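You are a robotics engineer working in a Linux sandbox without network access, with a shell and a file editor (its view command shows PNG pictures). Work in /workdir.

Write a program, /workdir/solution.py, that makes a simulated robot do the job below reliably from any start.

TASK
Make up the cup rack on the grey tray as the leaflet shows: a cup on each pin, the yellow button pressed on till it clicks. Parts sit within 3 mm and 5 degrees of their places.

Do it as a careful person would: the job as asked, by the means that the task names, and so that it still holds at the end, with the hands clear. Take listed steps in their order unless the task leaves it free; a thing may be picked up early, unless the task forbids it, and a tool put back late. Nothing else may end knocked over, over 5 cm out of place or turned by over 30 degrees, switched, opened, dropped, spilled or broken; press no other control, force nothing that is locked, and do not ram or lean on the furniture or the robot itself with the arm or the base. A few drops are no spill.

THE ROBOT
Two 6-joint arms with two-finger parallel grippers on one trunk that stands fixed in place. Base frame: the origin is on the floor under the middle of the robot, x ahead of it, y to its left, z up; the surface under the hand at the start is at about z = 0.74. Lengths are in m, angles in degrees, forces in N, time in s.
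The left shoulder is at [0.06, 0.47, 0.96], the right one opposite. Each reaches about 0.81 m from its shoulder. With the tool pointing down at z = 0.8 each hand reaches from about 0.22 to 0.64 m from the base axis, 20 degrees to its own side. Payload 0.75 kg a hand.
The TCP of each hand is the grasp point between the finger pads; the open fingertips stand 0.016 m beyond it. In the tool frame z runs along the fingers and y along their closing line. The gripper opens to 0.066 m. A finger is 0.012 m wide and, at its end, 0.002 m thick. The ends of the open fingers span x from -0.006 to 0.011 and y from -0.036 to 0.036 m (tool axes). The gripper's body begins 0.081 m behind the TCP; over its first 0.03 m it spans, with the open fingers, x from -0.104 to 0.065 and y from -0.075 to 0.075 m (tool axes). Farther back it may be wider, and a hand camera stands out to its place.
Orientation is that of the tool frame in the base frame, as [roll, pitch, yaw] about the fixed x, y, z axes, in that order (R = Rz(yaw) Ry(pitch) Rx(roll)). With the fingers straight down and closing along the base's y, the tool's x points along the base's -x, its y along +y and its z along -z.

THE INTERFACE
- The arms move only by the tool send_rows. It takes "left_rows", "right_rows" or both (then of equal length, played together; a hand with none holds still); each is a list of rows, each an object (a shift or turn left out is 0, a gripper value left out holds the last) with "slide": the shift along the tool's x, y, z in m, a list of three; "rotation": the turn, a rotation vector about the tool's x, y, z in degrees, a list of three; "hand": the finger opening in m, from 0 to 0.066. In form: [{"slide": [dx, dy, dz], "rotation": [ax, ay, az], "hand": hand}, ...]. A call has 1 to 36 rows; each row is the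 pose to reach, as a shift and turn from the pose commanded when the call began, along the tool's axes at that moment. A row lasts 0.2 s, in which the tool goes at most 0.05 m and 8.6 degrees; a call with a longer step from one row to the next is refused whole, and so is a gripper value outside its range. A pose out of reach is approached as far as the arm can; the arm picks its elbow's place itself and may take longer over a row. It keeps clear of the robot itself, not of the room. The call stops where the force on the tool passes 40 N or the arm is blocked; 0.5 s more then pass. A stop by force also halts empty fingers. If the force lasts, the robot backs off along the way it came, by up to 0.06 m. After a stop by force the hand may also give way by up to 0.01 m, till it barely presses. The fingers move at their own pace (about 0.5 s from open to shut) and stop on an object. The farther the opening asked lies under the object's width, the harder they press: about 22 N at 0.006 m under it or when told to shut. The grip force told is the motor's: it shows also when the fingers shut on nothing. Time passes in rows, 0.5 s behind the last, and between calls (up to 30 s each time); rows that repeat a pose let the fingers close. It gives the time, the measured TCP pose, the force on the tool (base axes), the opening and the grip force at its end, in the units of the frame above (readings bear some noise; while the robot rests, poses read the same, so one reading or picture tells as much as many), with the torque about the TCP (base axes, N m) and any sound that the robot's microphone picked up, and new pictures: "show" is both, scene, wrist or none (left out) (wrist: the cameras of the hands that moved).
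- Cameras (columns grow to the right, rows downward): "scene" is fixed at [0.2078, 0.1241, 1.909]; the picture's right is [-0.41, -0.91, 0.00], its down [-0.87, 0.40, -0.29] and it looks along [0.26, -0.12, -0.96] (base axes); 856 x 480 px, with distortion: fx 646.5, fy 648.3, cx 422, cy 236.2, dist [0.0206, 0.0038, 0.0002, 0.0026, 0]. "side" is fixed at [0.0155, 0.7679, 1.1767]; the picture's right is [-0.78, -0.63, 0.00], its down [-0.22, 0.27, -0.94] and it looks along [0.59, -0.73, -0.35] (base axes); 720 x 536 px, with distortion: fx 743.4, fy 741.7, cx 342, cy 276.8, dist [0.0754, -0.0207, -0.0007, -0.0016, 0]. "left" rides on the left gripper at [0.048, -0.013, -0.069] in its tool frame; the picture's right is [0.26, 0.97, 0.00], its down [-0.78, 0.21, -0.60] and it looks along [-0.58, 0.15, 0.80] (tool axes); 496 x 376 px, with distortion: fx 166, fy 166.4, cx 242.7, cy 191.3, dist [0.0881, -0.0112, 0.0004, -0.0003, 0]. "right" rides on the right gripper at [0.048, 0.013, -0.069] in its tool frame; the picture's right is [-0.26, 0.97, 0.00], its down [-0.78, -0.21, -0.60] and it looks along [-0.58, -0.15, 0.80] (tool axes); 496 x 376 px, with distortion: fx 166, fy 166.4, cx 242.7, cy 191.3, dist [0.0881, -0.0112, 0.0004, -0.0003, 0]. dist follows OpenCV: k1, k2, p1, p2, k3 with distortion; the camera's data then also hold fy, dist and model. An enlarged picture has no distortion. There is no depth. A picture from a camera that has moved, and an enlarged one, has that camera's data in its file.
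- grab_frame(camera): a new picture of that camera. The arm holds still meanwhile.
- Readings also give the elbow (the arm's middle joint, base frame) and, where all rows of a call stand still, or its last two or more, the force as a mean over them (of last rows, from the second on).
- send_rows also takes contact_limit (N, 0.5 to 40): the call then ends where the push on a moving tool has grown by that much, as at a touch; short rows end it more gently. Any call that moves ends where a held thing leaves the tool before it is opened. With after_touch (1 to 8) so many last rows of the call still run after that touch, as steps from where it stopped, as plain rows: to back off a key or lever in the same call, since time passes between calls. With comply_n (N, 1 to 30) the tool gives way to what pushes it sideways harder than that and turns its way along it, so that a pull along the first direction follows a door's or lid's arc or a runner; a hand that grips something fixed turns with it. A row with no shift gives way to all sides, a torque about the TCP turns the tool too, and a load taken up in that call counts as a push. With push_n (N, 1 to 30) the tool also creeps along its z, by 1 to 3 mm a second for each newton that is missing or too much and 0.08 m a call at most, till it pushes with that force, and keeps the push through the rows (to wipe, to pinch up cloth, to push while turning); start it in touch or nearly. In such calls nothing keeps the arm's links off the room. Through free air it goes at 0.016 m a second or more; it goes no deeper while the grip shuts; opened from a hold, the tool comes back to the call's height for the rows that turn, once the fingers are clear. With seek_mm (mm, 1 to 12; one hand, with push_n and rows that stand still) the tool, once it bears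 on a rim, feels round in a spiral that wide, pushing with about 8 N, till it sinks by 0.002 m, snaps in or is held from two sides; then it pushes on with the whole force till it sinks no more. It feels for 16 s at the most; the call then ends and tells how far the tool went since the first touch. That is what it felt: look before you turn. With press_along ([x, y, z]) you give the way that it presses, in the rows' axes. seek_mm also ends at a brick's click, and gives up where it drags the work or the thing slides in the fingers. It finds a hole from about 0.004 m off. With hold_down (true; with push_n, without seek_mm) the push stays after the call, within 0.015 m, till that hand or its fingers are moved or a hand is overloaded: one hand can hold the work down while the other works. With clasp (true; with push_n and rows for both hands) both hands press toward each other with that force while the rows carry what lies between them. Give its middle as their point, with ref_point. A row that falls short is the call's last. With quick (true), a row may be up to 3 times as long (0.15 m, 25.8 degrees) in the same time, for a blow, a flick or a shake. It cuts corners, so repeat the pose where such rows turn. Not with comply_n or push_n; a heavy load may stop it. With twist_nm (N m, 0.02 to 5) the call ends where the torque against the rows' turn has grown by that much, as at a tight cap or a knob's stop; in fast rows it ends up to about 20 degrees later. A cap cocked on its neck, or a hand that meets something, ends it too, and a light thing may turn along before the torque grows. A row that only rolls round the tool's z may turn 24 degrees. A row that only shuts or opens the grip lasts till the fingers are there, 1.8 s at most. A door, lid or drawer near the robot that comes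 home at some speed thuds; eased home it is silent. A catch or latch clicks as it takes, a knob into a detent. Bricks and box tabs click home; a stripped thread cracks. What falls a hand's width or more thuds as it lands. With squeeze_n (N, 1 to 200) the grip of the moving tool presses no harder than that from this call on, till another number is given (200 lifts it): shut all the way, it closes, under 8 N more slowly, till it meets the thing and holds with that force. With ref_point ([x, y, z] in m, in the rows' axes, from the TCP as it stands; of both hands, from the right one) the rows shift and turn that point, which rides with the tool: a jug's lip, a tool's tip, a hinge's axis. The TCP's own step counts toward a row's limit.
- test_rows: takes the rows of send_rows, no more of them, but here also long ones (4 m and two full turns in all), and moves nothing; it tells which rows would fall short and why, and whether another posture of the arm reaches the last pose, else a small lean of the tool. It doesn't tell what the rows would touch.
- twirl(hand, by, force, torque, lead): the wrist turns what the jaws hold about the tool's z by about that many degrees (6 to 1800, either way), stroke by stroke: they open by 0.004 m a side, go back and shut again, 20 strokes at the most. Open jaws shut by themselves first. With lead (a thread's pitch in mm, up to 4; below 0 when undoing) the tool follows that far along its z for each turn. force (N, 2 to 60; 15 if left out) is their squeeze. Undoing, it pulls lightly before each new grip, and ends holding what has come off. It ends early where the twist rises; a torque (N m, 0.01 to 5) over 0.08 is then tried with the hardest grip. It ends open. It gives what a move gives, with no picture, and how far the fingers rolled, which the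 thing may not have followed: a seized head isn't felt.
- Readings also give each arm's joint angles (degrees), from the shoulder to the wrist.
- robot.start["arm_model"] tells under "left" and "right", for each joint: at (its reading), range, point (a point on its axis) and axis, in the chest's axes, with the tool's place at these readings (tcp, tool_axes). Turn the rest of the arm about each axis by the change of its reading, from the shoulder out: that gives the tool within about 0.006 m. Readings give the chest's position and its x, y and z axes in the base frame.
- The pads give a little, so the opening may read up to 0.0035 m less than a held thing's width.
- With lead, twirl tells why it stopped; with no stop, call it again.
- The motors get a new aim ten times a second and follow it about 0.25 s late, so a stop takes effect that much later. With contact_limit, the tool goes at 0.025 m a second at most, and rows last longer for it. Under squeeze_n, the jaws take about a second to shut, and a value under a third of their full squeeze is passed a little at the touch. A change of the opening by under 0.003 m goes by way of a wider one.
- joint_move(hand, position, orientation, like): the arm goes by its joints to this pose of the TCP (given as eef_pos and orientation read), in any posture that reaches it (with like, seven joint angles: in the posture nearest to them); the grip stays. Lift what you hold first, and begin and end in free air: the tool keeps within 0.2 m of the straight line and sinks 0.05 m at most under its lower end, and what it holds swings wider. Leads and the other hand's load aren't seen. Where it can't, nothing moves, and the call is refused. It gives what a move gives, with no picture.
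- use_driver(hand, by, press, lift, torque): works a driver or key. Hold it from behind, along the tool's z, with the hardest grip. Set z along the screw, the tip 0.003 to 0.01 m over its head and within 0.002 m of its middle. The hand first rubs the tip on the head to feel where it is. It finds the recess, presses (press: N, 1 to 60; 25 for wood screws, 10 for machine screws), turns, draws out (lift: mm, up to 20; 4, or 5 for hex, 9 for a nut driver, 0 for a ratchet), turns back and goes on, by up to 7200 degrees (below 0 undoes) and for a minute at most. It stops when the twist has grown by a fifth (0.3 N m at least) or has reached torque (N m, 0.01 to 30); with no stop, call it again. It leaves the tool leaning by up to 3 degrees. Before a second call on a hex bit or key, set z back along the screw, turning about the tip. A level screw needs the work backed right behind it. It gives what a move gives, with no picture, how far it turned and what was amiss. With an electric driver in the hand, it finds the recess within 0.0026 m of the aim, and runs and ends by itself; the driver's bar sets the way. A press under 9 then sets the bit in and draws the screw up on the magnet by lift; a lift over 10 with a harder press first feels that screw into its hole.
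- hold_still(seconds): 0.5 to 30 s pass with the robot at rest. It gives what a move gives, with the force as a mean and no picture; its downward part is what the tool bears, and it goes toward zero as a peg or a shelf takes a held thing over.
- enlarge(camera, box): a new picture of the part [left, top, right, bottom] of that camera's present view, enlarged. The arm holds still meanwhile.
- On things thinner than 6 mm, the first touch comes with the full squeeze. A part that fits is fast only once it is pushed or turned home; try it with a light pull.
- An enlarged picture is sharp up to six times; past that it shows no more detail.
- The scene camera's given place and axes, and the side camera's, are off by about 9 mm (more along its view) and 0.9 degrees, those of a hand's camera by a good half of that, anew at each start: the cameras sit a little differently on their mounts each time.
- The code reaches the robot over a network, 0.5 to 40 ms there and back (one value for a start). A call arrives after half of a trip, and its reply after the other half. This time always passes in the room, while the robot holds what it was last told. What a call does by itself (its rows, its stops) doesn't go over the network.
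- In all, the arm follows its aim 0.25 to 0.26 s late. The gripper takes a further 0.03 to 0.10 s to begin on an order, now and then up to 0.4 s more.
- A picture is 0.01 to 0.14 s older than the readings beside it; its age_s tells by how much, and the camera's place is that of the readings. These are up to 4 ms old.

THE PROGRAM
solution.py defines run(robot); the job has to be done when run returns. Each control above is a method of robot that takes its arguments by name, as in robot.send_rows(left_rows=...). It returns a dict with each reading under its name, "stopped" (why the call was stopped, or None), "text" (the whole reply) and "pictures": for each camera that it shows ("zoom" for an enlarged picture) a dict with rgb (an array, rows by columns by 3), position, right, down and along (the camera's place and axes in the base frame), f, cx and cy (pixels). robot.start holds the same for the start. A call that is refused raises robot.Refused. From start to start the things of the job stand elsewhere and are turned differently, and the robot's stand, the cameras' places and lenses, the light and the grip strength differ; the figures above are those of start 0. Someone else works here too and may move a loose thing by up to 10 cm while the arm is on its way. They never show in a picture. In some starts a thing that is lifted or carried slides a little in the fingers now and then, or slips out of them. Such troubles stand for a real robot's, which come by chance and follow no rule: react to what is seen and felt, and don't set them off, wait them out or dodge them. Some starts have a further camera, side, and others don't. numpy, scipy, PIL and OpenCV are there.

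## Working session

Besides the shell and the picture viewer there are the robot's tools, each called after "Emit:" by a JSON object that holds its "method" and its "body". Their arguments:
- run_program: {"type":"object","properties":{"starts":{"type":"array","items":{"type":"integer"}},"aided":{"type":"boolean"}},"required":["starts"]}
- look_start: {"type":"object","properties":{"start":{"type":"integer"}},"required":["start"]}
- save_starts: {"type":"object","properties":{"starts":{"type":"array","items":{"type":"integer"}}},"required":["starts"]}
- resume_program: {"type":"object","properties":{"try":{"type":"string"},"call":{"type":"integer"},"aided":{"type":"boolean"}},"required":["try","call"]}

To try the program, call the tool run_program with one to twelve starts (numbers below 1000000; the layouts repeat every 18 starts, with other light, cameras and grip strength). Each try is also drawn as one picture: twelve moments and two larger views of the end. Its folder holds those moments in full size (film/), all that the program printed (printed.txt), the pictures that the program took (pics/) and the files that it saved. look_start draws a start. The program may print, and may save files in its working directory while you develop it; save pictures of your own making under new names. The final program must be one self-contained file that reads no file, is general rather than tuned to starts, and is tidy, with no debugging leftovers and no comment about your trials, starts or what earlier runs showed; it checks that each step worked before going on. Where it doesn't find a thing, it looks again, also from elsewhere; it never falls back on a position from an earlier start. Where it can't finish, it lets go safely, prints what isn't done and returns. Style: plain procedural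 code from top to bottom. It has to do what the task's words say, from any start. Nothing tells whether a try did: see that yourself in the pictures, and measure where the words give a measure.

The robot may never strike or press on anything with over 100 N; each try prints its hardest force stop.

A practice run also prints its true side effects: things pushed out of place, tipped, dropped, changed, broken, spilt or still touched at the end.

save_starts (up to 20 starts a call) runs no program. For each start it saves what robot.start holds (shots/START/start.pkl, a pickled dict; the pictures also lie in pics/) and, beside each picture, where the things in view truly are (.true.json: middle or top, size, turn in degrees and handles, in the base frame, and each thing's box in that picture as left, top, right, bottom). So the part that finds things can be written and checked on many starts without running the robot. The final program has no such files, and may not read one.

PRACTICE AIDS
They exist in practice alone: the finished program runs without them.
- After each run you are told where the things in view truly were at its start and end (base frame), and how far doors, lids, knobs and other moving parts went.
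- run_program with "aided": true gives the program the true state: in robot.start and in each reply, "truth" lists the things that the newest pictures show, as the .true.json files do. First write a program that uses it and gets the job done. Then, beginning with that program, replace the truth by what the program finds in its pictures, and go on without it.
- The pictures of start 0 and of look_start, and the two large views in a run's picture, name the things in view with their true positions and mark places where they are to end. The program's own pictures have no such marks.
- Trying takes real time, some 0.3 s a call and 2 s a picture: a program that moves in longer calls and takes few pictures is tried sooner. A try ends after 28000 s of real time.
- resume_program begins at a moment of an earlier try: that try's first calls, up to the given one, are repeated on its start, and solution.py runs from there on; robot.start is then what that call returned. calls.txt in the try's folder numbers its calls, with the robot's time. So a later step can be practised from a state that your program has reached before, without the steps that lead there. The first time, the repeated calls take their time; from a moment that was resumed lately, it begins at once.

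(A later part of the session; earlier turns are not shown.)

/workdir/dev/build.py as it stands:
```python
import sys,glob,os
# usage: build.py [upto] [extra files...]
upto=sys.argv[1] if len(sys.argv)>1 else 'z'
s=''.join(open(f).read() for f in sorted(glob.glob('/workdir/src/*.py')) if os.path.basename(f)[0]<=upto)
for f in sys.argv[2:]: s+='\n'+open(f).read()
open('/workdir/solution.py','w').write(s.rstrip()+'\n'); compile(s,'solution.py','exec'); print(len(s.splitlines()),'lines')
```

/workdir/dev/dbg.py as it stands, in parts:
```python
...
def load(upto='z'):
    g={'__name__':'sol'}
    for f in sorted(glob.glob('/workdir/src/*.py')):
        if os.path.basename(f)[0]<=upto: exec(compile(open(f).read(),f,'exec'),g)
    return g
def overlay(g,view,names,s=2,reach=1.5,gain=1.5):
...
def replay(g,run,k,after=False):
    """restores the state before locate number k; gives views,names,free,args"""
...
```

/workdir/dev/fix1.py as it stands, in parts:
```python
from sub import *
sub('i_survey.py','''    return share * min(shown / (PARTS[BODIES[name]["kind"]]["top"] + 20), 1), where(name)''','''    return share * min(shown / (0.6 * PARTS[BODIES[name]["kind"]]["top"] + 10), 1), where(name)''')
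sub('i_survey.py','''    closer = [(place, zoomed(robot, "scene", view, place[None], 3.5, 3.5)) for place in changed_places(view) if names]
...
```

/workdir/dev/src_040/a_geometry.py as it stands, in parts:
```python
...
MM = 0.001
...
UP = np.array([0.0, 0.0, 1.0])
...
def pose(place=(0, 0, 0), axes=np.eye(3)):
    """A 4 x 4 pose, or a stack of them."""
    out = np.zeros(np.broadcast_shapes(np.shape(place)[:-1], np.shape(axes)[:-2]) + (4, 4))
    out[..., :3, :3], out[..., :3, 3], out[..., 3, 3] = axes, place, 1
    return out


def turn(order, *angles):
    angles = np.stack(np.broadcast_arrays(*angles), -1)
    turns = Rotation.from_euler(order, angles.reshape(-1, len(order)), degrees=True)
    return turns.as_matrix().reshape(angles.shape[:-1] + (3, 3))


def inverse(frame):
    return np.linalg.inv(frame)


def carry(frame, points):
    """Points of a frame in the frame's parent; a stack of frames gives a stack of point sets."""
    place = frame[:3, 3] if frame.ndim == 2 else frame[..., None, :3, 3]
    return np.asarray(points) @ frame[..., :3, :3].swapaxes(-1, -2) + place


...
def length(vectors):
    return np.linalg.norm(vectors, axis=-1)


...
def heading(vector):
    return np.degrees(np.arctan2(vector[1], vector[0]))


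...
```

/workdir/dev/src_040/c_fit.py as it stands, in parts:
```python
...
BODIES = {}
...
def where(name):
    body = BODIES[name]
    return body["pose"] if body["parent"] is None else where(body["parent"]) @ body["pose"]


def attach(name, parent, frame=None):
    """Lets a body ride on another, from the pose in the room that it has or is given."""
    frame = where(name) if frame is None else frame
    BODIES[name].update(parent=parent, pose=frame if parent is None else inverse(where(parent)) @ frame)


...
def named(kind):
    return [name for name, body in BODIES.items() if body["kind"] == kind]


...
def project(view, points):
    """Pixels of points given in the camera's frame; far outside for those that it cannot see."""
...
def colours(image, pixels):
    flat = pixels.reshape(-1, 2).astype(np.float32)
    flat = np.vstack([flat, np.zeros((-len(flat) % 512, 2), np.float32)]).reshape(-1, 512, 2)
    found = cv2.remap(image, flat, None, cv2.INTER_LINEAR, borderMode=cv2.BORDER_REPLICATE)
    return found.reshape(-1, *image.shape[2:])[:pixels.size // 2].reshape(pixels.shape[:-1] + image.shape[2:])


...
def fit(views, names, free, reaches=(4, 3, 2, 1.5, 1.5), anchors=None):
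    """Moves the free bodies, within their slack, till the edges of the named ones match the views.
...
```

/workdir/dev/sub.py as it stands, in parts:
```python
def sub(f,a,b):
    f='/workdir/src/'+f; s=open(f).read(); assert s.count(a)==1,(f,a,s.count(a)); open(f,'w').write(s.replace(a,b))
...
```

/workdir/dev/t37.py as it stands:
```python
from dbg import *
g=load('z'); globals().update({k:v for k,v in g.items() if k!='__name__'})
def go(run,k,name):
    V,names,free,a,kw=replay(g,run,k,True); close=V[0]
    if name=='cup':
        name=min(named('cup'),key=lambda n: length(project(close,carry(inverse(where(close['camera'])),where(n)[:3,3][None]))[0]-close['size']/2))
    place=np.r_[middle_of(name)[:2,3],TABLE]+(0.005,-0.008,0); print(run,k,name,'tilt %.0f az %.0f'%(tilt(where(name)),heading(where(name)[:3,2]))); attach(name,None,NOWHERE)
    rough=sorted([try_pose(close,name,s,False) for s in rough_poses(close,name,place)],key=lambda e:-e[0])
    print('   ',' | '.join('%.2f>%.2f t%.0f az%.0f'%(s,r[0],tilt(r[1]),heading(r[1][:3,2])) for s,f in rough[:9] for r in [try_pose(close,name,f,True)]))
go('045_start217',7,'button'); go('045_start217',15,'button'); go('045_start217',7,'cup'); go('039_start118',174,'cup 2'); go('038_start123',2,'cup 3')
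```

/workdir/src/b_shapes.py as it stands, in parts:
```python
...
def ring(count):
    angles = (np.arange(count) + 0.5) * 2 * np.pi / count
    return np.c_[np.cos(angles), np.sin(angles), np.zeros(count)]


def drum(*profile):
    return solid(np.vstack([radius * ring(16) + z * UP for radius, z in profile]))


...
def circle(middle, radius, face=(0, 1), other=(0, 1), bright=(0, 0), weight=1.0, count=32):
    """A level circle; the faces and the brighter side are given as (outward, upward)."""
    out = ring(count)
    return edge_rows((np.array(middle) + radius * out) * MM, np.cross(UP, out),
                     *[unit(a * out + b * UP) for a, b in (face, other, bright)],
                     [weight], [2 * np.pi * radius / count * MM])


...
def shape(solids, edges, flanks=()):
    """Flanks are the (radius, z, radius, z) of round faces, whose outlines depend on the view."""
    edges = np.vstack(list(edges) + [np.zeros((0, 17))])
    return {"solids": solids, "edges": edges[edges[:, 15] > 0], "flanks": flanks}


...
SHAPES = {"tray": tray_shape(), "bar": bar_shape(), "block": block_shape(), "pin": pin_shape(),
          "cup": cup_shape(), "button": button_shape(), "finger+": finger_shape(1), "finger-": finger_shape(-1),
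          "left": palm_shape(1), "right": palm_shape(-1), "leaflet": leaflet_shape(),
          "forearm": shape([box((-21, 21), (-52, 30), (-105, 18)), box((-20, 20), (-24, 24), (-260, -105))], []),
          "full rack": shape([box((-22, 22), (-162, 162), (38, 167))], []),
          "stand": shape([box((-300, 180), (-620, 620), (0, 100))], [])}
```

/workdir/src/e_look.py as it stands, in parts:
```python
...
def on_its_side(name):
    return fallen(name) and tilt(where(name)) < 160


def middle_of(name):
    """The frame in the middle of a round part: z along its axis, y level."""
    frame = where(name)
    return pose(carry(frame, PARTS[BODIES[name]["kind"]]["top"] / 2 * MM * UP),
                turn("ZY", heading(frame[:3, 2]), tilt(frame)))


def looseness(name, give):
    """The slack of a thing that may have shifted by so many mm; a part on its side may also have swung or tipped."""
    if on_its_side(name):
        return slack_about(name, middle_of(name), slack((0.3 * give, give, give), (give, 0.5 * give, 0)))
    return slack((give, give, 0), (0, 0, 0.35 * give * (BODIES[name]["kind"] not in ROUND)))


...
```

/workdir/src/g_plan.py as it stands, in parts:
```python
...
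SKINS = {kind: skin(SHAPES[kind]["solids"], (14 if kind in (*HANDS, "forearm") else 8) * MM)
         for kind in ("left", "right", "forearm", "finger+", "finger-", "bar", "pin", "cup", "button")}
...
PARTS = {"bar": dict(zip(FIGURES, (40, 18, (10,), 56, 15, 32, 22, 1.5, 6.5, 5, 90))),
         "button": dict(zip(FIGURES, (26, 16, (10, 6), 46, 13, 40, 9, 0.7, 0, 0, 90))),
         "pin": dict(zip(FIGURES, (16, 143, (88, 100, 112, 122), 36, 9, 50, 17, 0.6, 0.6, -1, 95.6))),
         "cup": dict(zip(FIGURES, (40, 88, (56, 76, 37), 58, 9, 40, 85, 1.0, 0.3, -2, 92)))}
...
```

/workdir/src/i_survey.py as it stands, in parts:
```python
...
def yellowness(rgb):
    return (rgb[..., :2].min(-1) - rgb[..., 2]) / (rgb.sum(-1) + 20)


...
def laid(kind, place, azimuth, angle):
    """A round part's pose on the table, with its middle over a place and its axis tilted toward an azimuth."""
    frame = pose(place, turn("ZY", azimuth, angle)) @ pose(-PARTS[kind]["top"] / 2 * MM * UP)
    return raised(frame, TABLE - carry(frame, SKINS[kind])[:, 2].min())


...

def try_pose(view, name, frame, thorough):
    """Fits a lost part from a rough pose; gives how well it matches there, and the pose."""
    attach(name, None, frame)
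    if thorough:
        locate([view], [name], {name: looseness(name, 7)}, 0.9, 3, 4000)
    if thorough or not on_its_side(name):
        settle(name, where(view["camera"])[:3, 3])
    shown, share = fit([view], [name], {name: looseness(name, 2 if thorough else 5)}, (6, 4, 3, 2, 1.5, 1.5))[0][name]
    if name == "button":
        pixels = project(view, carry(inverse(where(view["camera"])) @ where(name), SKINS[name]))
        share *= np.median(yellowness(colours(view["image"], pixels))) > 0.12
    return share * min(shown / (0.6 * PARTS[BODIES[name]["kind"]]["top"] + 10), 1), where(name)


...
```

```bash
cd /workdir/dev; cat dbg.py; cat pv.py; python3 build.py z harness.py >/dev/null 2>&1; cd /workdir; python3 dev/build.py z dev/harness.py; cd dev; time python3 t37.py
```

```text
import numpy as np, cv2, glob, pickle, sys, os
np.set_printoptions(precision=2,suppress=True,linewidth=200)
def load(upto='z'):
    g={'__name__':'sol'}
    for f in sorted(glob.glob('/workdir/src/*.py')):
        if os.path.basename(f)[0]<=upto: exec(compile(open(f).read(),f,'exec'),g)
    return g
def overlay(g,view,names,s=2,reach=1.5,gain=1.5):
    im=np.clip(view['image'][:,:,::-1]*gain,0,255).astype('u1'); im=cv2.resize(im,None,fx=s,fy=s,interpolation=cv2.INTER_CUBIC)
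    for n in names:
        rows=g['samples'](view,n)
        if not len(rows): continue
        _,px,nr,sg=g['in_image'](view,g['inverse'](g['where'](view['camera']))@g['where'](n),rows)
        off,cl=g['find_edges'](view,px,nr,sg,reach)
        for p,o,c in zip(px,off,cl):
            col=(0,255,0) if c>.2 and abs(o)<1 else (0,200,255) if c>.2 else (0,0,255)
            x,y=np.round((p+.5)*s-.5).astype(int); im[max(y,0):y+(2 if s>1 else 1),max(x,0):x+(2 if s>1 else 1)]=col
    return im
def replay(g,run,k,after=False):
    """restores the state before locate number k; gives views,names,free,args"""
    S=pickle.load(open(f'/workdir/runs/{run}/states.pkl','rb')); _,B,A,ids,names,free,a,kw,*post=[s for s in S if s[0]==k][0]
    if after:
        for n,p in post[0].items(): B[n]['pose']=p
    g['BODIES'].clear(); g['BODIES'].update(B); g['ARMS'].clear(); g['ARMS'].update(A); V=[]
    for i in ids:
        p,c=pickle.load(open(f'/workdir/runs/{run}/ov/p%03d.pkl'%i,'rb')); p['rgb']=cv2.imdecode(p['rgb'],1); V.append(g['make_view'](p,c))
    return V,names,free,a,kw
def six(g,T): s=g['untwist'](T); return np.r_[s[:3]*1e3,np.degrees(s[3:])]
# usage: pv.py run id [id...] -> raw pictures (ov/pNNN) ; id may be Lk for those of locate k
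import pickle,sys,cv2,numpy as np
run=sys.argv[1]; S=None; ids=[]
for a in sys.argv[2:]:
    if a[0]=='L':
        S=S or pickle.load(open(f'/workdir/runs/{run}/states.pkl','rb')); k,*off=a[1:].split('+'); v=[s for s in S if s[0]==int(k)][0][3]
        ids+=[v[0]+int(off[0])] if off else v
    else: ids.append(int(a))
I=[]
for i in ids:
    p,c=pickle.load(open(f'/workdir/runs/{run}/ov/p%03d.pkl'%i,'rb')); im=cv2.imdecode(p['rgb'],1)[:,:,::-1].copy(); s=min(800/im.shape[1],520/im.shape[0]); im=cv2.resize(im,None,fx=s,fy=s,interpolation=cv2.INTER_CUBIC)
    im=np.clip(im*(160/max(np.percentile(im,85),30)),0,255).astype('u1')
    im=cv2.copyMakeBorder(im,0,520-len(im),0,800-im.shape[1],0); cv2.putText(im,str(i),(5,25),0,.9,(0,0,255),2); I.append(im)
I+=[I[0]*0]*(len(I)%2); cv2.imwrite('/workdir/dev/a.png',np.vstack([np.hstack(I[k:k+2]) for k in range(0,len(I),2)])); print(ids)
2074 lines
045_start217 7 button tilt 0 az 135
    0.73>0.72 t0 az131 | 0.58>0.53 t90 az-45 | 0.57>0.58 t90 az-36 | 0.56>0.55 t90 az-19 | 0.54>0.55 t87 az-71 | 0.53>0.53 t87 az-74 | 0.51>0.48 t90 az-100 | 0.50>0.50 t180 az166 | 0.47>0.47 t90 az17
045_start217 15 button tilt 90 az -18
    0.90>0.88 t90 az163 | 0.90>0.88 t90 az163 | 0.89>0.88 t90 az163 | 0.74>0.73 t90 az-18 | 0.72>0.71 t90 az-102 | 0.72>0.72 t90 az-18 | 0.69>0.72 t90 az-102 | 0.60>0.62 t90 az72 | 0.59>0.55 t90 az80
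045_start217 7 cup 5 tilt 0 az 37
    0.83>0.85 t0 az42 | 0.52>0.52 t180 az-34 | 0.42>0.41 t92 az162 | 0.42>0.41 t92 az-10 | 0.40>0.43 t92 az163 | 0.39>0.42 t92 az-14 | 0.38>0.37 t92 az-29 | 0.38>0.37 t92 az151 | 0.37>0.37 t92 az149
039_start118 174 cup 2 tilt 89 az 93
    0.71>0.65 t91 az93 | 0.71>0.65 t91 az93 | 0.71>0.65 t91 az93 | 0.57>0.56 t92 az-91 | 0.56>0.56 t92 az-91 | 0.56>0.56 t92 az-91 | 0.54>0.53 t92 az-89 | 0.51>0.51 t92 az-81 | 0.44>0.65 t91 az93
038_start123 2 cup 3 tilt 91 az -28
    0.61>0.60 t92 az-28 | 0.59>0.60 t92 az-28 | 0.59>0.60 t92 az-28 | 0.56>0.55 t92 az156 | 0.56>0.55 t92 az156 | 0.55>0.55 t92 az156 | 0.51>0.51 t92 az146 | 0.43>0.56 t92 az-27 | 0.37>0.37 t0 az-19
real	0m16.218s
user	0m16.275s
sys	0m0.404s
```

```bash
cd /workdir/dev; cat > t38.py <<'E'
from dbg import *
g=load('z'); globals().update({k:v for k,v in g.items() if k!='__name__'})
I=[]
def go(run,k,name,flip=False):
    V,names,free,a,kw=replay(g,run,k,True); close=V[0]
    if name=='cup':
        name=min(named('cup'),key=lambda n: length(project(close,carry(inverse(where(close['camera'])),where(n)[:3,3][None]))[0]-close['size']/2))
    top=PARTS[BODIES[name]['kind']]['top']
    f0=where(name)
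    for fl in (None,0,1):
        attach(name,None,f0)
        if fl: attach(name,None,where(name)@pose((0,0,top*MM),turn('x',180)))
        if fl is not None: fit([close],[name],{name:looseness(name,2)},(6,4,3,2,1.5,1.5))
        im=overlay(g,close,[name] if fl is not None else [],s=3,gain=1.3)
        c=(project(close,carry(inverse(where(close['camera'])),middle_of(name)[:3,3][None]))[0]*3).astype(int); r=int(top*1.6+60)*2
        im=cv2.copyMakeBorder(im,r,r,r,r,0)[c[1]:c[1]+2*r,c[0]:c[0]+2*r]; I.append(cv2.resize(im,(400,400),interpolation=cv2.INTER_AREA))
go('045_start217',15,'button'); go('039_start118',174,'cup 2'); go('038_start123',2,'cup 3')
cv2.imwrite('a.png',np.vstack([np.hstack(I[k:k+3]) for k in range(0,len(I),3)]))
E
python3 t38.py
```

```text
(no output)
```

View /workdir/dev/a.png

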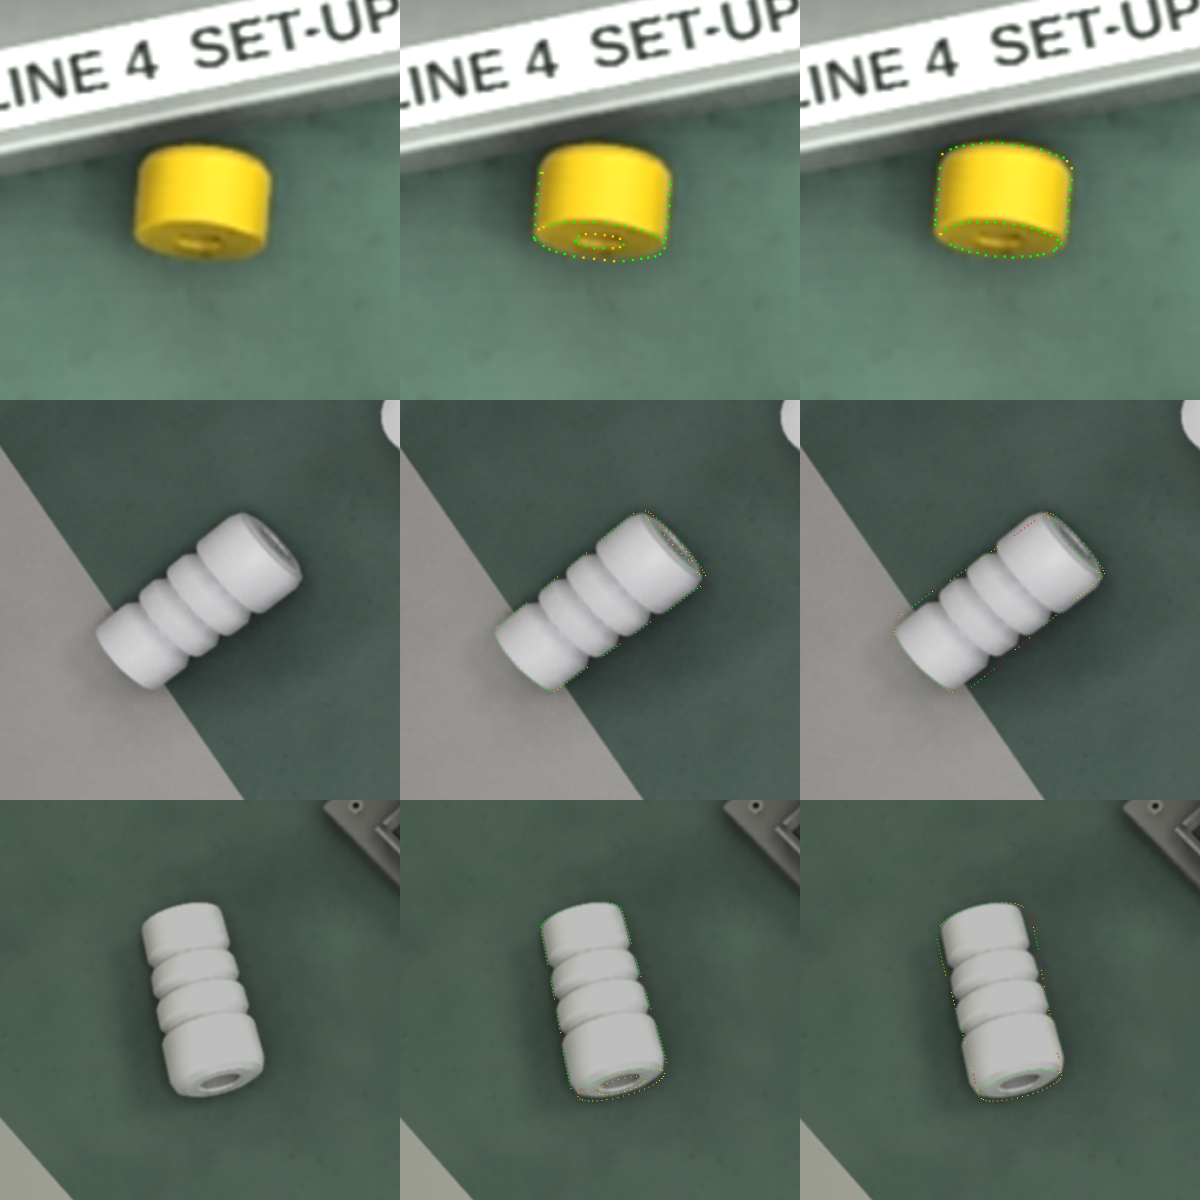

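```bash
cd /workdir/dev; cat > t39.py <<'E'
from dbg import *
g=load('z'); globals().update({k:v for k,v in g.items() if k!='__name__'})
def sc(run,k,name):
    V,names,free,a,kw=replay(g,run,k,True); close=V[0]
    if name=='cup':
        name=min(named('cup'),key=lambda n: length(project(close,carry(inverse(where(close['camera'])),where(n)[:3,3][None]))[0]-close['size']/2))
    top=PARTS[BODIES[name]['kind']]['top']; f0=where(name); out=[]
    for fl in (0,1):
        attach(name,None,f0)
        if fl:
            m=middle_of(name); attach(name,None,laid(BODIES[name]['kind'],m[:3,3],heading(m[:3,2])+180,PARTS[BODIES[name]['kind']]['lies'] if on_its_side(name) else 180))
        out+=fit([close],[name],{name:looseness(name,2)},(6,4,3,2,1.5,1.5))[0][name]
    return '%.0f %.2f | %.0f %.2f   '%tuple(out)
bands = [(20.5, 68.5, 19.9, 87.5), (21.2, 50, 20.8, 61), (21.9, 32.5, 21.6, 43), (23.1, 4, 22.8, 25)]
for rh in (None,8.5,9.2,9.9,10.6):
  for rim in (None,17.5,19,20.8):
    e=[circle((0, 0, 88), 19.7, (0, 1), (1, 0), count=48), circle((0, 0, 87.2), 9.9, bright=(1, 0), count=24),circle((0, 0, 0.4), 20.8, (1, -0.2), (1, -0.2), count=48)]
    if rh: e.append(circle((0,0,0.5),rh,(0,-1),(0,-1),(1,0),count=24))
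    if rim: e.append(circle((0,0,0),rim,(0,-1),(0,-1),count=48))
    SHAPES['cup']=shape([drum((19.8, 88), (22.5, 4), (20.8, 0))], e, bands)
    print(rh,rim,sc('039_start118',174,'cup 2'),sc('038_start123',2,'cup 3'),sc('045_start217',7,'cup'))
E
python3 t39.py; diff <(sed -n '/def cup_shape/,/def leaflet/p' src_040/b_shapes.py) <(sed -n '/def cup_shape/,/def leaflet/p' ../src/b_shapes.py)
```

```text
None None 99 0.81 | 119 0.56    94 0.77 | 116 0.44    78 0.84 | 78 0.59   
None 17.5 129 0.80 | 119 0.56    130 0.70 | 116 0.44    78 0.84 | 135 0.44   
None 19 133 0.81 | 119 0.56    132 0.64 | 116 0.44    78 0.84 | 140 0.50   
None 20.8 138 0.81 | 119 0.56    136 0.67 | 116 0.44    78 0.84 | 146 0.50   
8.5 None 99 0.81 | 119 0.56    94 0.77 | 116 0.44    78 0.84 | 78 0.59   
8.5 17.5 129 0.80 | 119 0.56    130 0.70 | 116 0.44    78 0.84 | 135 0.44   
8.5 19 133 0.81 | 119 0.56    132 0.64 | 116 0.44    78 0.84 | 140 0.50   
8.5 20.8 138 0.81 | 119 0.56    136 0.67 | 116 0.44    78 0.84 | 146 0.50   
9.2 None 99 0.81 | 119 0.56    94 0.77 | 116 0.44    78 0.84 | 78 0.59   
9.2 17.5 129 0.80 | 119 0.56    130 0.70 | 116 0.44    78 0.84 | 135 0.44   
9.2 19 133 0.81 | 119 0.56    132 0.64 | 116 0.44    78 0.84 | 140 0.50   
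9.2 20.8 138 0.81 | 119 0.56    136 0.67 | 116 0.44    78 0.84 | 146 0.50   
9.9 None 99 0.81 | 119 0.56    94 0.77 | 116 0.44    78 0.84 | 78 0.59   
9.9 17.5 129 0.80 | 119 0.56    130 0.70 | 116 0.44    78 0.84 | 135 0.44   
9.9 19 133 0.81 | 119 0.56    132 0.64 | 116 0.44    78 0.84 | 140 0.50   
9.9 20.8 138 0.81 | 119 0.56    136 0.67 | 116 0.44    78 0.84 | 146 0.50   
10.6 None 99 0.81 | 119 0.56    94 0.77 | 116 0.44    78 0.84 | 78 0.59   
10.6 17.5 129 0.80 | 119 0.56    130 0.70 | 116 0.44    78 0.84 | 135 0.44   
10.6 19 133 0.81 | 119 0.56    132 0.64 | 116 0.44    78 0.84 | 140 0.50   
10.6 20.8 138 0.81 | 119 0.56    136 0.67 | 116 0.44    78 0.84 | 146 0.50   
4c4
<              circle((0, 0, 0.4), 20.8, (1, -0.2), (1, -0.2), count=48)]
---
>              circle((0, 0, 0.4), 20.8, (1, -0.2), (0, -1), count=48), circle((0, 0, 0), 11.5, (0, -1), (0, -1), count=24)]
9,10c9,11
<     edges = [circle((0, 0, 0), 13, (1, 0), (1, 0), count=40), circle((0, 0, 15.7), 11.6, count=40),
<              circle((0, 0, 14), 13, (-1, 0.5), (-1, 0.5), count=40)]
---
>     edges = [circle((0, 0, 0), 13, (1, 0), (0, -1), count=40), circle((0, 0, 15.7), 11.6, count=40),
>              circle((0, 0, 14), 13, (-1, 0.5), (-1, 0.5), count=40),
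>              circle((0, 0, 0), 4.8, (0, -1), (0, -1), weight=2.5, count=16)]
```

```bash
cd /workdir/dev; sed -i 's/circle((0,0,0.5),rh/circle((0,0,0),rh/; s/for rim in (None,17.5,19,20.8)/for rim in (None,20.8)/' t39.py; cat >> t39.py <<'E'
print()
for rh in (None,3.2,3.7,4.2,4.8):
 for br in ((0,0),(1,0)):
  for top in (0,1):
    e=[circle((0, 0, 0), 13, (1, 0), (0, -1), count=40), circle((0, 0, 15.7), 11.6, count=40), circle((0, 0, 14), 13, (-1, 0.5), (-1, 0.5), count=40)]
    if rh: e.append(circle((0,0,0),rh,(0,-1),(0,-1),br,weight=2,count=16))
    if top: e.append(circle((0,0,14.5),13,(1,-0.5),(1,-0.5),count=40))
    SHAPES['button']=shape([drum((13, 0), (13, 14), (11.5, 16))], e, [(13, 1, 13, 14)])
    print(rh,br,top,sc('045_start217',15,'button'),sc('045_start217',7,'button'))
E
python3 t39.py
```

```text
None None 99 0.81 | 119 0.56    94 0.77 | 116 0.44    78 0.84 | 78 0.59   
None 20.8 138 0.81 | 119 0.56    136 0.67 | 116 0.44    78 0.84 | 146 0.50   
8.5 None 115 0.73 | 119 0.56    110 0.66 | 116 0.44    78 0.84 | 106 0.52   
8.5 20.8 155 0.75 | 119 0.56    151 0.61 | 116 0.44    78 0.84 | 174 0.47   
9.2 None 115 0.72 | 119 0.56    111 0.66 | 116 0.44    78 0.84 | 108 0.49   
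9.2 20.8 155 0.74 | 119 0.56    153 0.60 | 116 0.44    78 0.84 | 176 0.45   
9.9 None 117 0.71 | 119 0.56    114 0.63 | 116 0.44    78 0.84 | 111 0.50   
9.9 20.8 156 0.73 | 119 0.56    154 0.60 | 116 0.44    78 0.84 | 179 0.46   
10.6 None 118 0.71 | 119 0.56    117 0.64 | 116 0.44    78 0.84 | 113 0.50   
10.6 20.8 157 0.73 | 119 0.56    158 0.59 | 116 0.44    78 0.84 | 181 0.48   

None (0, 0) 0 40 0.93 | 52 0.85    92 0.73 | 42 0.91   
None (0, 0) 1 54 0.83 | 65 0.73    92 0.73 | 64 0.83   
None (1, 0) 0 40 0.93 | 52 0.85    92 0.73 | 42 0.91   
None (1, 0) 1 54 0.83 | 65 0.73    92 0.73 | 64 0.83   
3.2 (0, 0) 0 55 0.81 | 52 0.85    92 0.73 | 61 0.63   
3.2 (0, 0) 1 68 0.77 | 65 0.73    92 0.73 | 83 0.64   
3.2 (1, 0) 0 55 0.77 | 52 0.85    92 0.73 | 61 0.63   
3.2 (1, 0) 1 68 0.76 | 65 0.73    92 0.73 | 83 0.64   
3.7 (0, 0) 0 58 0.77 | 52 0.85    92 0.73 | 64 0.60   
3.7 (0, 0) 1 71 0.72 | 65 0.73    92 0.73 | 86 0.62   
3.7 (1, 0) 0 58 0.74 | 52 0.85    92 0.73 | 64 0.60   
3.7 (1, 0) 1 71 0.73 | 65 0.73    92 0.73 | 86 0.62   
4.2 (0, 0) 0 59 0.75 | 52 0.85    92 0.73 | 67 0.58   
4.2 (0, 0) 1 72 0.71 | 65 0.73    92 0.73 | 89 0.60   
4.2 (1, 0) 0 59 0.77 | 52 0.85    92 0.73 | 67 0.58   
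4.2 (1, 0) 1 72 0.71 | 65 0.73    92 0.73 | 89 0.60   
4.8 (0, 0) 0 62 0.73 | 52 0.85    92 0.73 | 71 0.55   
4.8 (0, 0) 1 75 0.74 | 65 0.73    92 0.73 | 92 0.57   
4.8 (1, 0) 0 61 0.72 | 52 0.85    92 0.73 | 71 0.55   
4.8 (1, 0) 1 75 0.64 | 65 0.73    92 0.73 | 92 0.57   
```

```bash
cd /workdir/dev; cat sub.py; python3 - <<'E'
from sub import *
sub('b_shapes','''circle((0, 0, 0.4), 20.8, (1, -0.2), (0, -1), count=48), circle((0, 0, 0), 11.5, (0, -1), (0, -1), count=24)]''','''circle((0, 0, 0.4), 20.8, (1, -0.2), (1, -0.2), count=48)]''')
sub('b_shapes','''             circle((0, 0, 14), 13, (-1, 0.5), (-1, 0.5), count=40),
             circle((0, 0, 0), 4.8, (0, -1), (0, -1), weight=2.5, count=16)]''','''             circle((0, 0, 14), 13, (-1, 0.5), (-1, 0.5), count=40)]''')
sub('i_survey','''    if name == "button":
        pixels = project(view, carry(inverse(where(view["camera"])) @ where(name), SKINS[name]))
        share *= np.median(yellowness(colours(view["image"], pixels))) > 0.12
''','''    if name == "button":
        share *= button_likeness(view)
''')
sub('i_survey','''def try_pose(''','''def button_likeness(view):
    """How well the colours suit the button's pose (0 to 1): it is yellow, with a plain top and a socket underneath."""
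    into = inverse(where(view["camera"])) @ where("button")
    underside = inverse(into)[2, 3] < 0
    middle = np.vstack([radius * ring(12) for radius in (1, 3, 5, 7)]) + PARTS["button"]["top"] * (not underside) * UP
    body, end = (colours(view["image"], project(view, carry(into, points))) for points in (SKINS["button"], middle * MM))
    plain = np.ptp(end.sum(1)) < 0.15 * end.sum(1).mean()
    print("plain", np.ptp(end.sum(1)) / end.sum(1).mean(), underside)
    return (np.median(yellowness(body)) > 0.12) * (1 if plain != underside else 0.7)


def try_pose(''')
E
sed -i "s/^go('045_start217',7,'button').*/go('045_start217',7,'button'); go('045_start217',15,'button')/" t37.py; python3 t37.py | awk '/^plain/{printf "%.2f%s ", $2, substr($3,1,1); next} {print}'
```

```text
def sub(f,a,b):
    f='/workdir/src/'+f; s=open(f).read(); assert s.count(a)==1,(f,a,s.count(a)); open(f,'w').write(s.replace(a,b))
def between(f,a,b,new):
    f='/workdir/src/'+f; s=open(f).read(); i=s.index(a); j=s.index(b,i+1) if b else len(s); open(f,'w').write(s[:i]+new+s[j:])
045_start217 7 button tilt 0 az 135
    0.73>0.72 t0 az131 | 0.58>0.53 t90 az-45 | 0.57>0.58 t90 az-36 | 0.56>0.55 t90 az-19 | 0.54>0.55 t87 az-71 | 0.53>0.53 t87 az-74 | 0.51>0.48 t90 az-100 | 0.50>0.50 t180 az166 | 0.47>0.47 t90 az17
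045_start217 15 button tilt 90 az -18
    0.90>0.88 t90 az163 | 0.90>0.88 t90 az163 | 0.89>0.88 t90 az163 | 0.74>0.73 t90 az-18 | 0.72>0.71 t90 az-102 | 0.72>0.72 t90 az-18 | 0.69>0.72 t90 az-102 | 0.60>0.62 t90 az72 | 0.59>0.55 t90 az80Traceback (most recent call last):
  File "<stdin>", line 2, in <module>
  File "/workdir/dev/sub.py", line 2, in sub
    f='/workdir/src/'+f; s=open(f).read(); assert s.count(a)==1,(f,a,s.count(a)); open(f,'w').write(s.replace(a,b))
                           ~~~~^^^
FileNotFoundError: [Errno 2] No such file or directory: '/workdir/src/b_shapes'
```

```bash
cd /workdir/dev; python3 - <<'E'
from sub import *
sub('b_shapes.py','''circle((0, 0, 0.4), 20.8, (1, -0.2), (0, -1), count=48), circle((0, 0, 0), 11.5, (0, -1), (0, -1), count=24)]''','''circle((0, 0, 0.4), 20.8, (1, -0.2), (1, -0.2), count=48)]''')
sub('b_shapes.py','''             circle((0, 0, 14), 13, (-1, 0.5), (-1, 0.5), count=40),
             circle((0, 0, 0), 4.8, (0, -1), (0, -1), weight=2.5, count=16)]''','''             circle((0, 0, 14), 13, (-1, 0.5), (-1, 0.5), count=40)]''')
sub('i_survey.py','''    if name == "button":
        pixels = project(view, carry(inverse(where(view["camera"])) @ where(name), SKINS[name]))
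        share *= np.median(yellowness(colours(view["image"], pixels))) > 0.12
''','''    if name == "button":
        share *= button_likeness(view)
''')
sub('i_survey.py','''def try_pose(''','''def button_likeness(view):
    """How well the colours suit the button's pose (0 to 1): it is yellow, with a plain top and a socket underneath."""
    into = inverse(where(view["camera"])) @ where("button")
    underside = inverse(into)[2, 3] < 0
    middle = np.vstack([radius * ring(12) for radius in (1, 3, 5, 7)]) + PARTS["button"]["top"] * (not underside) * UP
    body, end = (colours(view["image"], project(view, carry(into, points))) for points in (SKINS["button"], middle * MM))
    plain = np.ptp(end.sum(1)) < 0.15 * end.sum(1).mean()
    print("plain", np.ptp(end.sum(1)) / end.sum(1).mean(), underside)
    return (np.median(yellowness(body)) > 0.12) * (1 if plain != underside else 0.7)


def try_pose(''')
E
python3 t37.py | awk '/^plain/{a[n++%9]=sprintf("%.2f%s", $2, substr($3,1,1)); next} {print; if(/\|/){for(i=0;i<9;i++) printf "%s ", a[(n+i)%9]; print ""}}'
```

```text
045_start217 7 button tilt 0 az 135
    0.73>0.72 t0 az131 | 0.64>0.64 t180 az169 | 0.51>0.52 t90 az-66 | 0.47>0.48 t90 az-49 | 0.47>0.45 t90 az-102 | 0.46>0.49 t90 az-98 | 0.42>0.43 t90 az-15 | 0.41>0.48 t87 az-81 | 0.41>0.42 t90 az55
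0.02F 0.01T 0.23T 0.28T 0.61T 0.59T 0.25T 0.52T 0.36T 
045_start217 15 button tilt 90 az -18
    0.93>0.93 t90 az-18 | 0.90>0.93 t90 az-18 | 0.72>0.50 t90 az-102 | 0.69>0.72 t90 az-101 | 0.63>0.62 t87 az163 | 0.63>0.62 t90 az163 | 0.62>0.62 t90 az163 | 0.60>0.63 t90 az72 | 0.52>0.52 t180 az108
0.49T 0.49T 0.37F 0.79T 0.56F 0.60F 0.59F 0.44T 0.66T 
```

```bash
cd /workdir/dev; python3 - <<'E'
from sub import *
sub('i_survey.py','''    print("plain", np.ptp(end.sum(1)) / end.sum(1).mean(), underside)\n''','')
sub('i_survey.py','(1 if plain != underside else 0.7)','(1 if plain != underside else 0.6)')
E
python3 t37.py; cd ..; python3 dev/build.py z dev/harness.py; cat dev/harness.py; cat dev/sum.sh
```

```text
045_start217 7 button tilt 0 az 135
    0.73>0.72 t0 az131 | 0.55>0.55 t180 az169 | 0.51>0.52 t90 az-66 | 0.47>0.48 t90 az-49 | 0.47>0.45 t90 az-102 | 0.46>0.49 t90 az-98 | 0.42>0.43 t90 az-15 | 0.41>0.48 t87 az-81 | 0.41>0.42 t90 az55
045_start217 15 button tilt 90 az -18
    0.93>0.93 t90 az-18 | 0.90>0.93 t90 az-18 | 0.72>0.43 t90 az-102 | 0.69>0.72 t90 az-101 | 0.60>0.63 t90 az72 | 0.54>0.53 t87 az163 | 0.54>0.53 t90 az163 | 0.53>0.53 t90 az163 | 0.52>0.52 t180 az108
2082 lines

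# ======== development harness (not part of the final program)
import pickle as _pk, time as _tm, copy as _cp, os as _os, traceback as _tb
np.set_printoptions(precision=1,suppress=True,linewidth=220)
_T=open('trace.txt','w'); _S=[]; _N={'pic':0,'loc':0,'call':0}; _os.makedirs('ov',exist_ok=True); _t0=_tm.time()
def say(*a): print('[%d c%d %.0fs]'%(_N['loc'],_N['call'],_tm.time()-_t0),*a,file=_T,flush=True)
def _six(T): s=untwist(T); return np.r_[s[:3]*1e3,np.degrees(s[3:])]
def _overlay(view,names,s=1.5):
    im=np.clip(view['image'][:,:,::-1]*1.5,0,255).astype('u1'); im=cv2.resize(im,None,fx=s,fy=s,interpolation=cv2.INTER_CUBIC); im=cv2.copyMakeBorder(im,0,max(0,570-len(im)),0,0,0)[:570]
    for n in names:
        rows=samples(view,n)
        if not len(rows): continue
        _,px,nr,sg=in_image(view,inverse(where(view['camera']))@where(n),rows); off,cl=find_edges(view,px,nr,sg,1.5)
        for p,o,c in zip(px,off,cl):
            x,y=np.round((p+.5)*s-.5).astype(int); im[max(y,0):y+2,max(x,0):x+2]=(0,255,0) if c>.2 and abs(o)<1 else (0,200,255) if c>.2 else (0,0,255)
    return im
_mv=make_view
def make_view(picture,camera):
    v=_mv(picture,camera); _N['pic']+=1; v['id']=_N['pic']
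    _pk.dump((dict(picture,rgb=cv2.imencode('.png',picture['rgb'],[16,1])[1]),camera),open('ov/p%03d.pkl'%v['id'],'wb')); return v
_loc=locate
def locate(views,names,free,*a,**k):
    _N['loc']+=1; _S.append((_N['loc'],_cp.deepcopy(BODIES),_cp.deepcopy(ARMS),[v['id'] for v in views],names,free,a,k)); b=next(iter(free)); P=BODIES[b]['pose']
    m,left=_loc(views,names,free,*a,**k); _S[-1]+=({n:BODIES[n]['pose'] for n in free},)
    say('  locate',b,'%.2f'%overall(m),'step',_six(inverse(P)@BODIES[b]['pose']),'sd',np.sqrt(np.diag(left))*np.r_[[1e3]*3,[57.3]*3],' '.join('%s:%d/%.1f'%(n,*q) for n,q in m.items()))
    return m,left
class _Robot:
    def __init__(s,r): s._r=r
    def __getattr__(s,n):
        f=getattr(s._r,n)
        if n in('start','Refused'): return f
        def call(**k):
            r=f(**k); _N['call']+=1
            if n not in('grab_frame','enlarge') and not(_N.get('quiet') and not r['stopped']):
                h=k.get('hand') or ('left' if 'left_rows' in k else 'right'); opt={a:b for a,b in k.items() if a[-4:]!='rows'}
                if n=='send_rows': opt['n']=len(k[h+'_rows'])
                if n=='joint_move': opt={}
                extra=[l for l in r['text'].split('\n') if l.split(':')[0] not in r and l.strip()]
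                say('   ',n,h[0],opt,'t%.0f'%r['time'],np.array(r[h+'_eef_pos'])*1e3,'F',r[h+'_wrist_force'],'w%.1f'%(r[h+'_grip_width']*1e3),r[h+'_grip_force'],(r['stopped'] or '')[:150],{a:b for a,b in r.items() if a not in s._r.start and 'mean force' not in a and 'allow a turn' not in a and 'stop' not in a} or '',extra or '')
            return r
        return call
_F=[]; _fo=follow
def follow(robot,hand,path,*a,**k):
    arm=ARMS[hand]; b=(arm['joints'],arm['way'],arm['lag']); r=_fo(robot,hand,path,*a,**k); G=true_pose(hand,path[-1]); P=BODIES[arm['holds']]['pose'][:3,3] if arm['holds'] else np.zeros(3)
    _F.append((hand,b,path[-1],arm['joints'],arm_joints(hand,arm['aim']),arm['way'],arm['holds'],k.get('free',True),r,arm['bears'],READING[hand+'_wrist_force']))
    say('      err',(carry(where(hand),P)-carry(G,P))*1e3,'dq',(arm['joints']-path[-1])*10,'q',arm['joints'].round(0),'way',arm['way'].astype(int)); return r
def _wrap(name,before=None,after=None):
    f=globals().get(name)
    if f is None: return
    def w(*a,**k):
        if before: say('>>',name,before(*a,**k))
        r=f(*a,**k)
        if after: say('<<',name,after(r,*a,**k))
        return r
    globals()[name]=w
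def _plan(p): return ' '.join('%s=%s'%(k,('%.1f'%v if isinstance(v,float) else v)) for k,v in p.items() if k in('name','hand','cost','lean','height','turn'))+(' seat %s %s'%(p['seat'][0],p['seat'][1][:3,3]*1e3) if 'seat' in p else '')
_wrap('try_plan',lambda r,p:_plan(p),lambda x,r,p:(x,p.get('name')))
_wrap('slide_bar',lambda r,p:_plan(p),lambda x,r,p:(x,_six(inverse(p['end'])@where('bar'))))
_wrap('approach',None,lambda x,*a:x); _wrap('pick',None,lambda x,*a:bool(x)); _wrap('press',None,lambda x,*a:(x,SOUNDS))
_wrap('centre',None,lambda x,*a:x)
_sl=see_load
def see_load(hand,views):
    n=ARMS[hand]['holds']; P=BODIES[n]['pose']; r=_sl(hand,views); d=_six(inverse(P)@BODIES[n]['pose'])
    if not r or abs(d[2])>2.5 or np.abs(d[3:5]).max()>5: say('<< SLID',n,r,d[:5])
    return r
_wrap('travel',None,lambda x,r,h,*a:(x,h))
_wrap('lower',None,lambda x,r,h,seat:(x,_six(inverse(seat_pose(seat))@where(ARMS[h]['holds']))[:5]))
_wrap('off_seat',None,lambda x,n,seat:'%s %.1f %s'%(n,x*1e3,_six(inverse(seat_pose(seat))@where(n))[:5]))
_wrap('look_with_hand',None,lambda x,r,h,s:(x,h,s))
_wrap('find',None,lambda x,v,n,f:(n,'lost' if lost(n) else where(n)[:2,3]*1e3))
_wrap('changed_places',None,lambda x,v:np.array(x)[:,:2].tolist() if x else x)
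def _att(T): return '%s az %.0f tilt %.0f'%(T[:3,3]*1e3,heading(T[:3,2]),tilt(T))
_tp=try_pose
def try_pose(v,n,f,th):
    r=_tp(v,n,f,th)
    if th: say('<< try_pose',n,'%.2f'%r[0],_att(r[1]),'from',_att(f))
    return r
_tr=trim
def trim(robot,hand,point,target,within):
    c=_N['call']; e=length((carry(where(hand),point)-target)[:2]); _N['quiet']=1; _tr(robot,hand,point,target,within); _N['quiet']=0
    if _N['call']>c: say('      trim %.1f -> %.1f in %d'%(e*1e3,length((carry(where(hand),point)-target)[:2])*1e3,_N['call']-c),'z %.1f'%((carry(where(hand),point)-target)[2]*1e3))
_wrap('plumb',None,lambda x,r,h,seat:'lean %.1f'%tilt(inverse(seat_pose(seat))@where(ARMS[h]['holds'])))
_fit=fit; _L={}
def fit(views,names,*a,**k):
    r=_fit(views,names,*a,**k); _L['m']=r[0]; return r
_sh=shows; _SH=[]
def shows(view,name,*a):
    r=_sh(view,name,*a); _SH.append('%s:%d/%.2f%s'%(name,*_L['m'][name],'' if r else '!!')); return r
_lfa=look_from_above
def look_from_above(robot):
    _SH.clear(); v=_lfa(robot); _N['loc']+=1; _S.append((_N['loc'],_cp.deepcopy(BODIES),_cp.deepcopy(ARMS),[v['id']],[n for n in standing() if n!='stand'],{},(),{},{}))
    say('== survey',' '.join(_SH),'LOST',[n for n in BODIES if lost(n)]); return v
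_run=run
def run(robot):
    try: _run(_Robot(robot))
    except Exception: say(_tb.format_exc()); raise
    finally: _pk.dump(_S,open('states.pkl','wb')); _pk.dump((BODIES,ARMS,_F),open('end.pkl','wb'))
#!/bin/sh
# one line per step
grep "try_plan\|<< lower\|<< approach F\|travel (F\|centre F\|slide_bar\|LOST \['\|<< press\|SLID\|stopped in\|out of reach" /workdir/runs/$1/trace.txt | sed -E 's/== survey.*LOST/LOST/; s/array//; s/ +send_rows.*(stopped in row [0-9]+|out of reach)(.{0,40}).*/\1\2/; s/np.True_/True/; s/cost=//; s/hand=//; s/name=//; s/height=/h/; s/lean=/l/; s/ turn=[-0-9.]+//; s/  +/ /g' | awk '/>> /{printf "\n%s %s ",$1,$2} {sub(/^\[[0-9]+ c[0-9]+ [0-9]+s\] (<<|>>)? ?(try_plan )?/,""); printf "%s | ", $0}' | cut -c1-${2:-260}; echo
```

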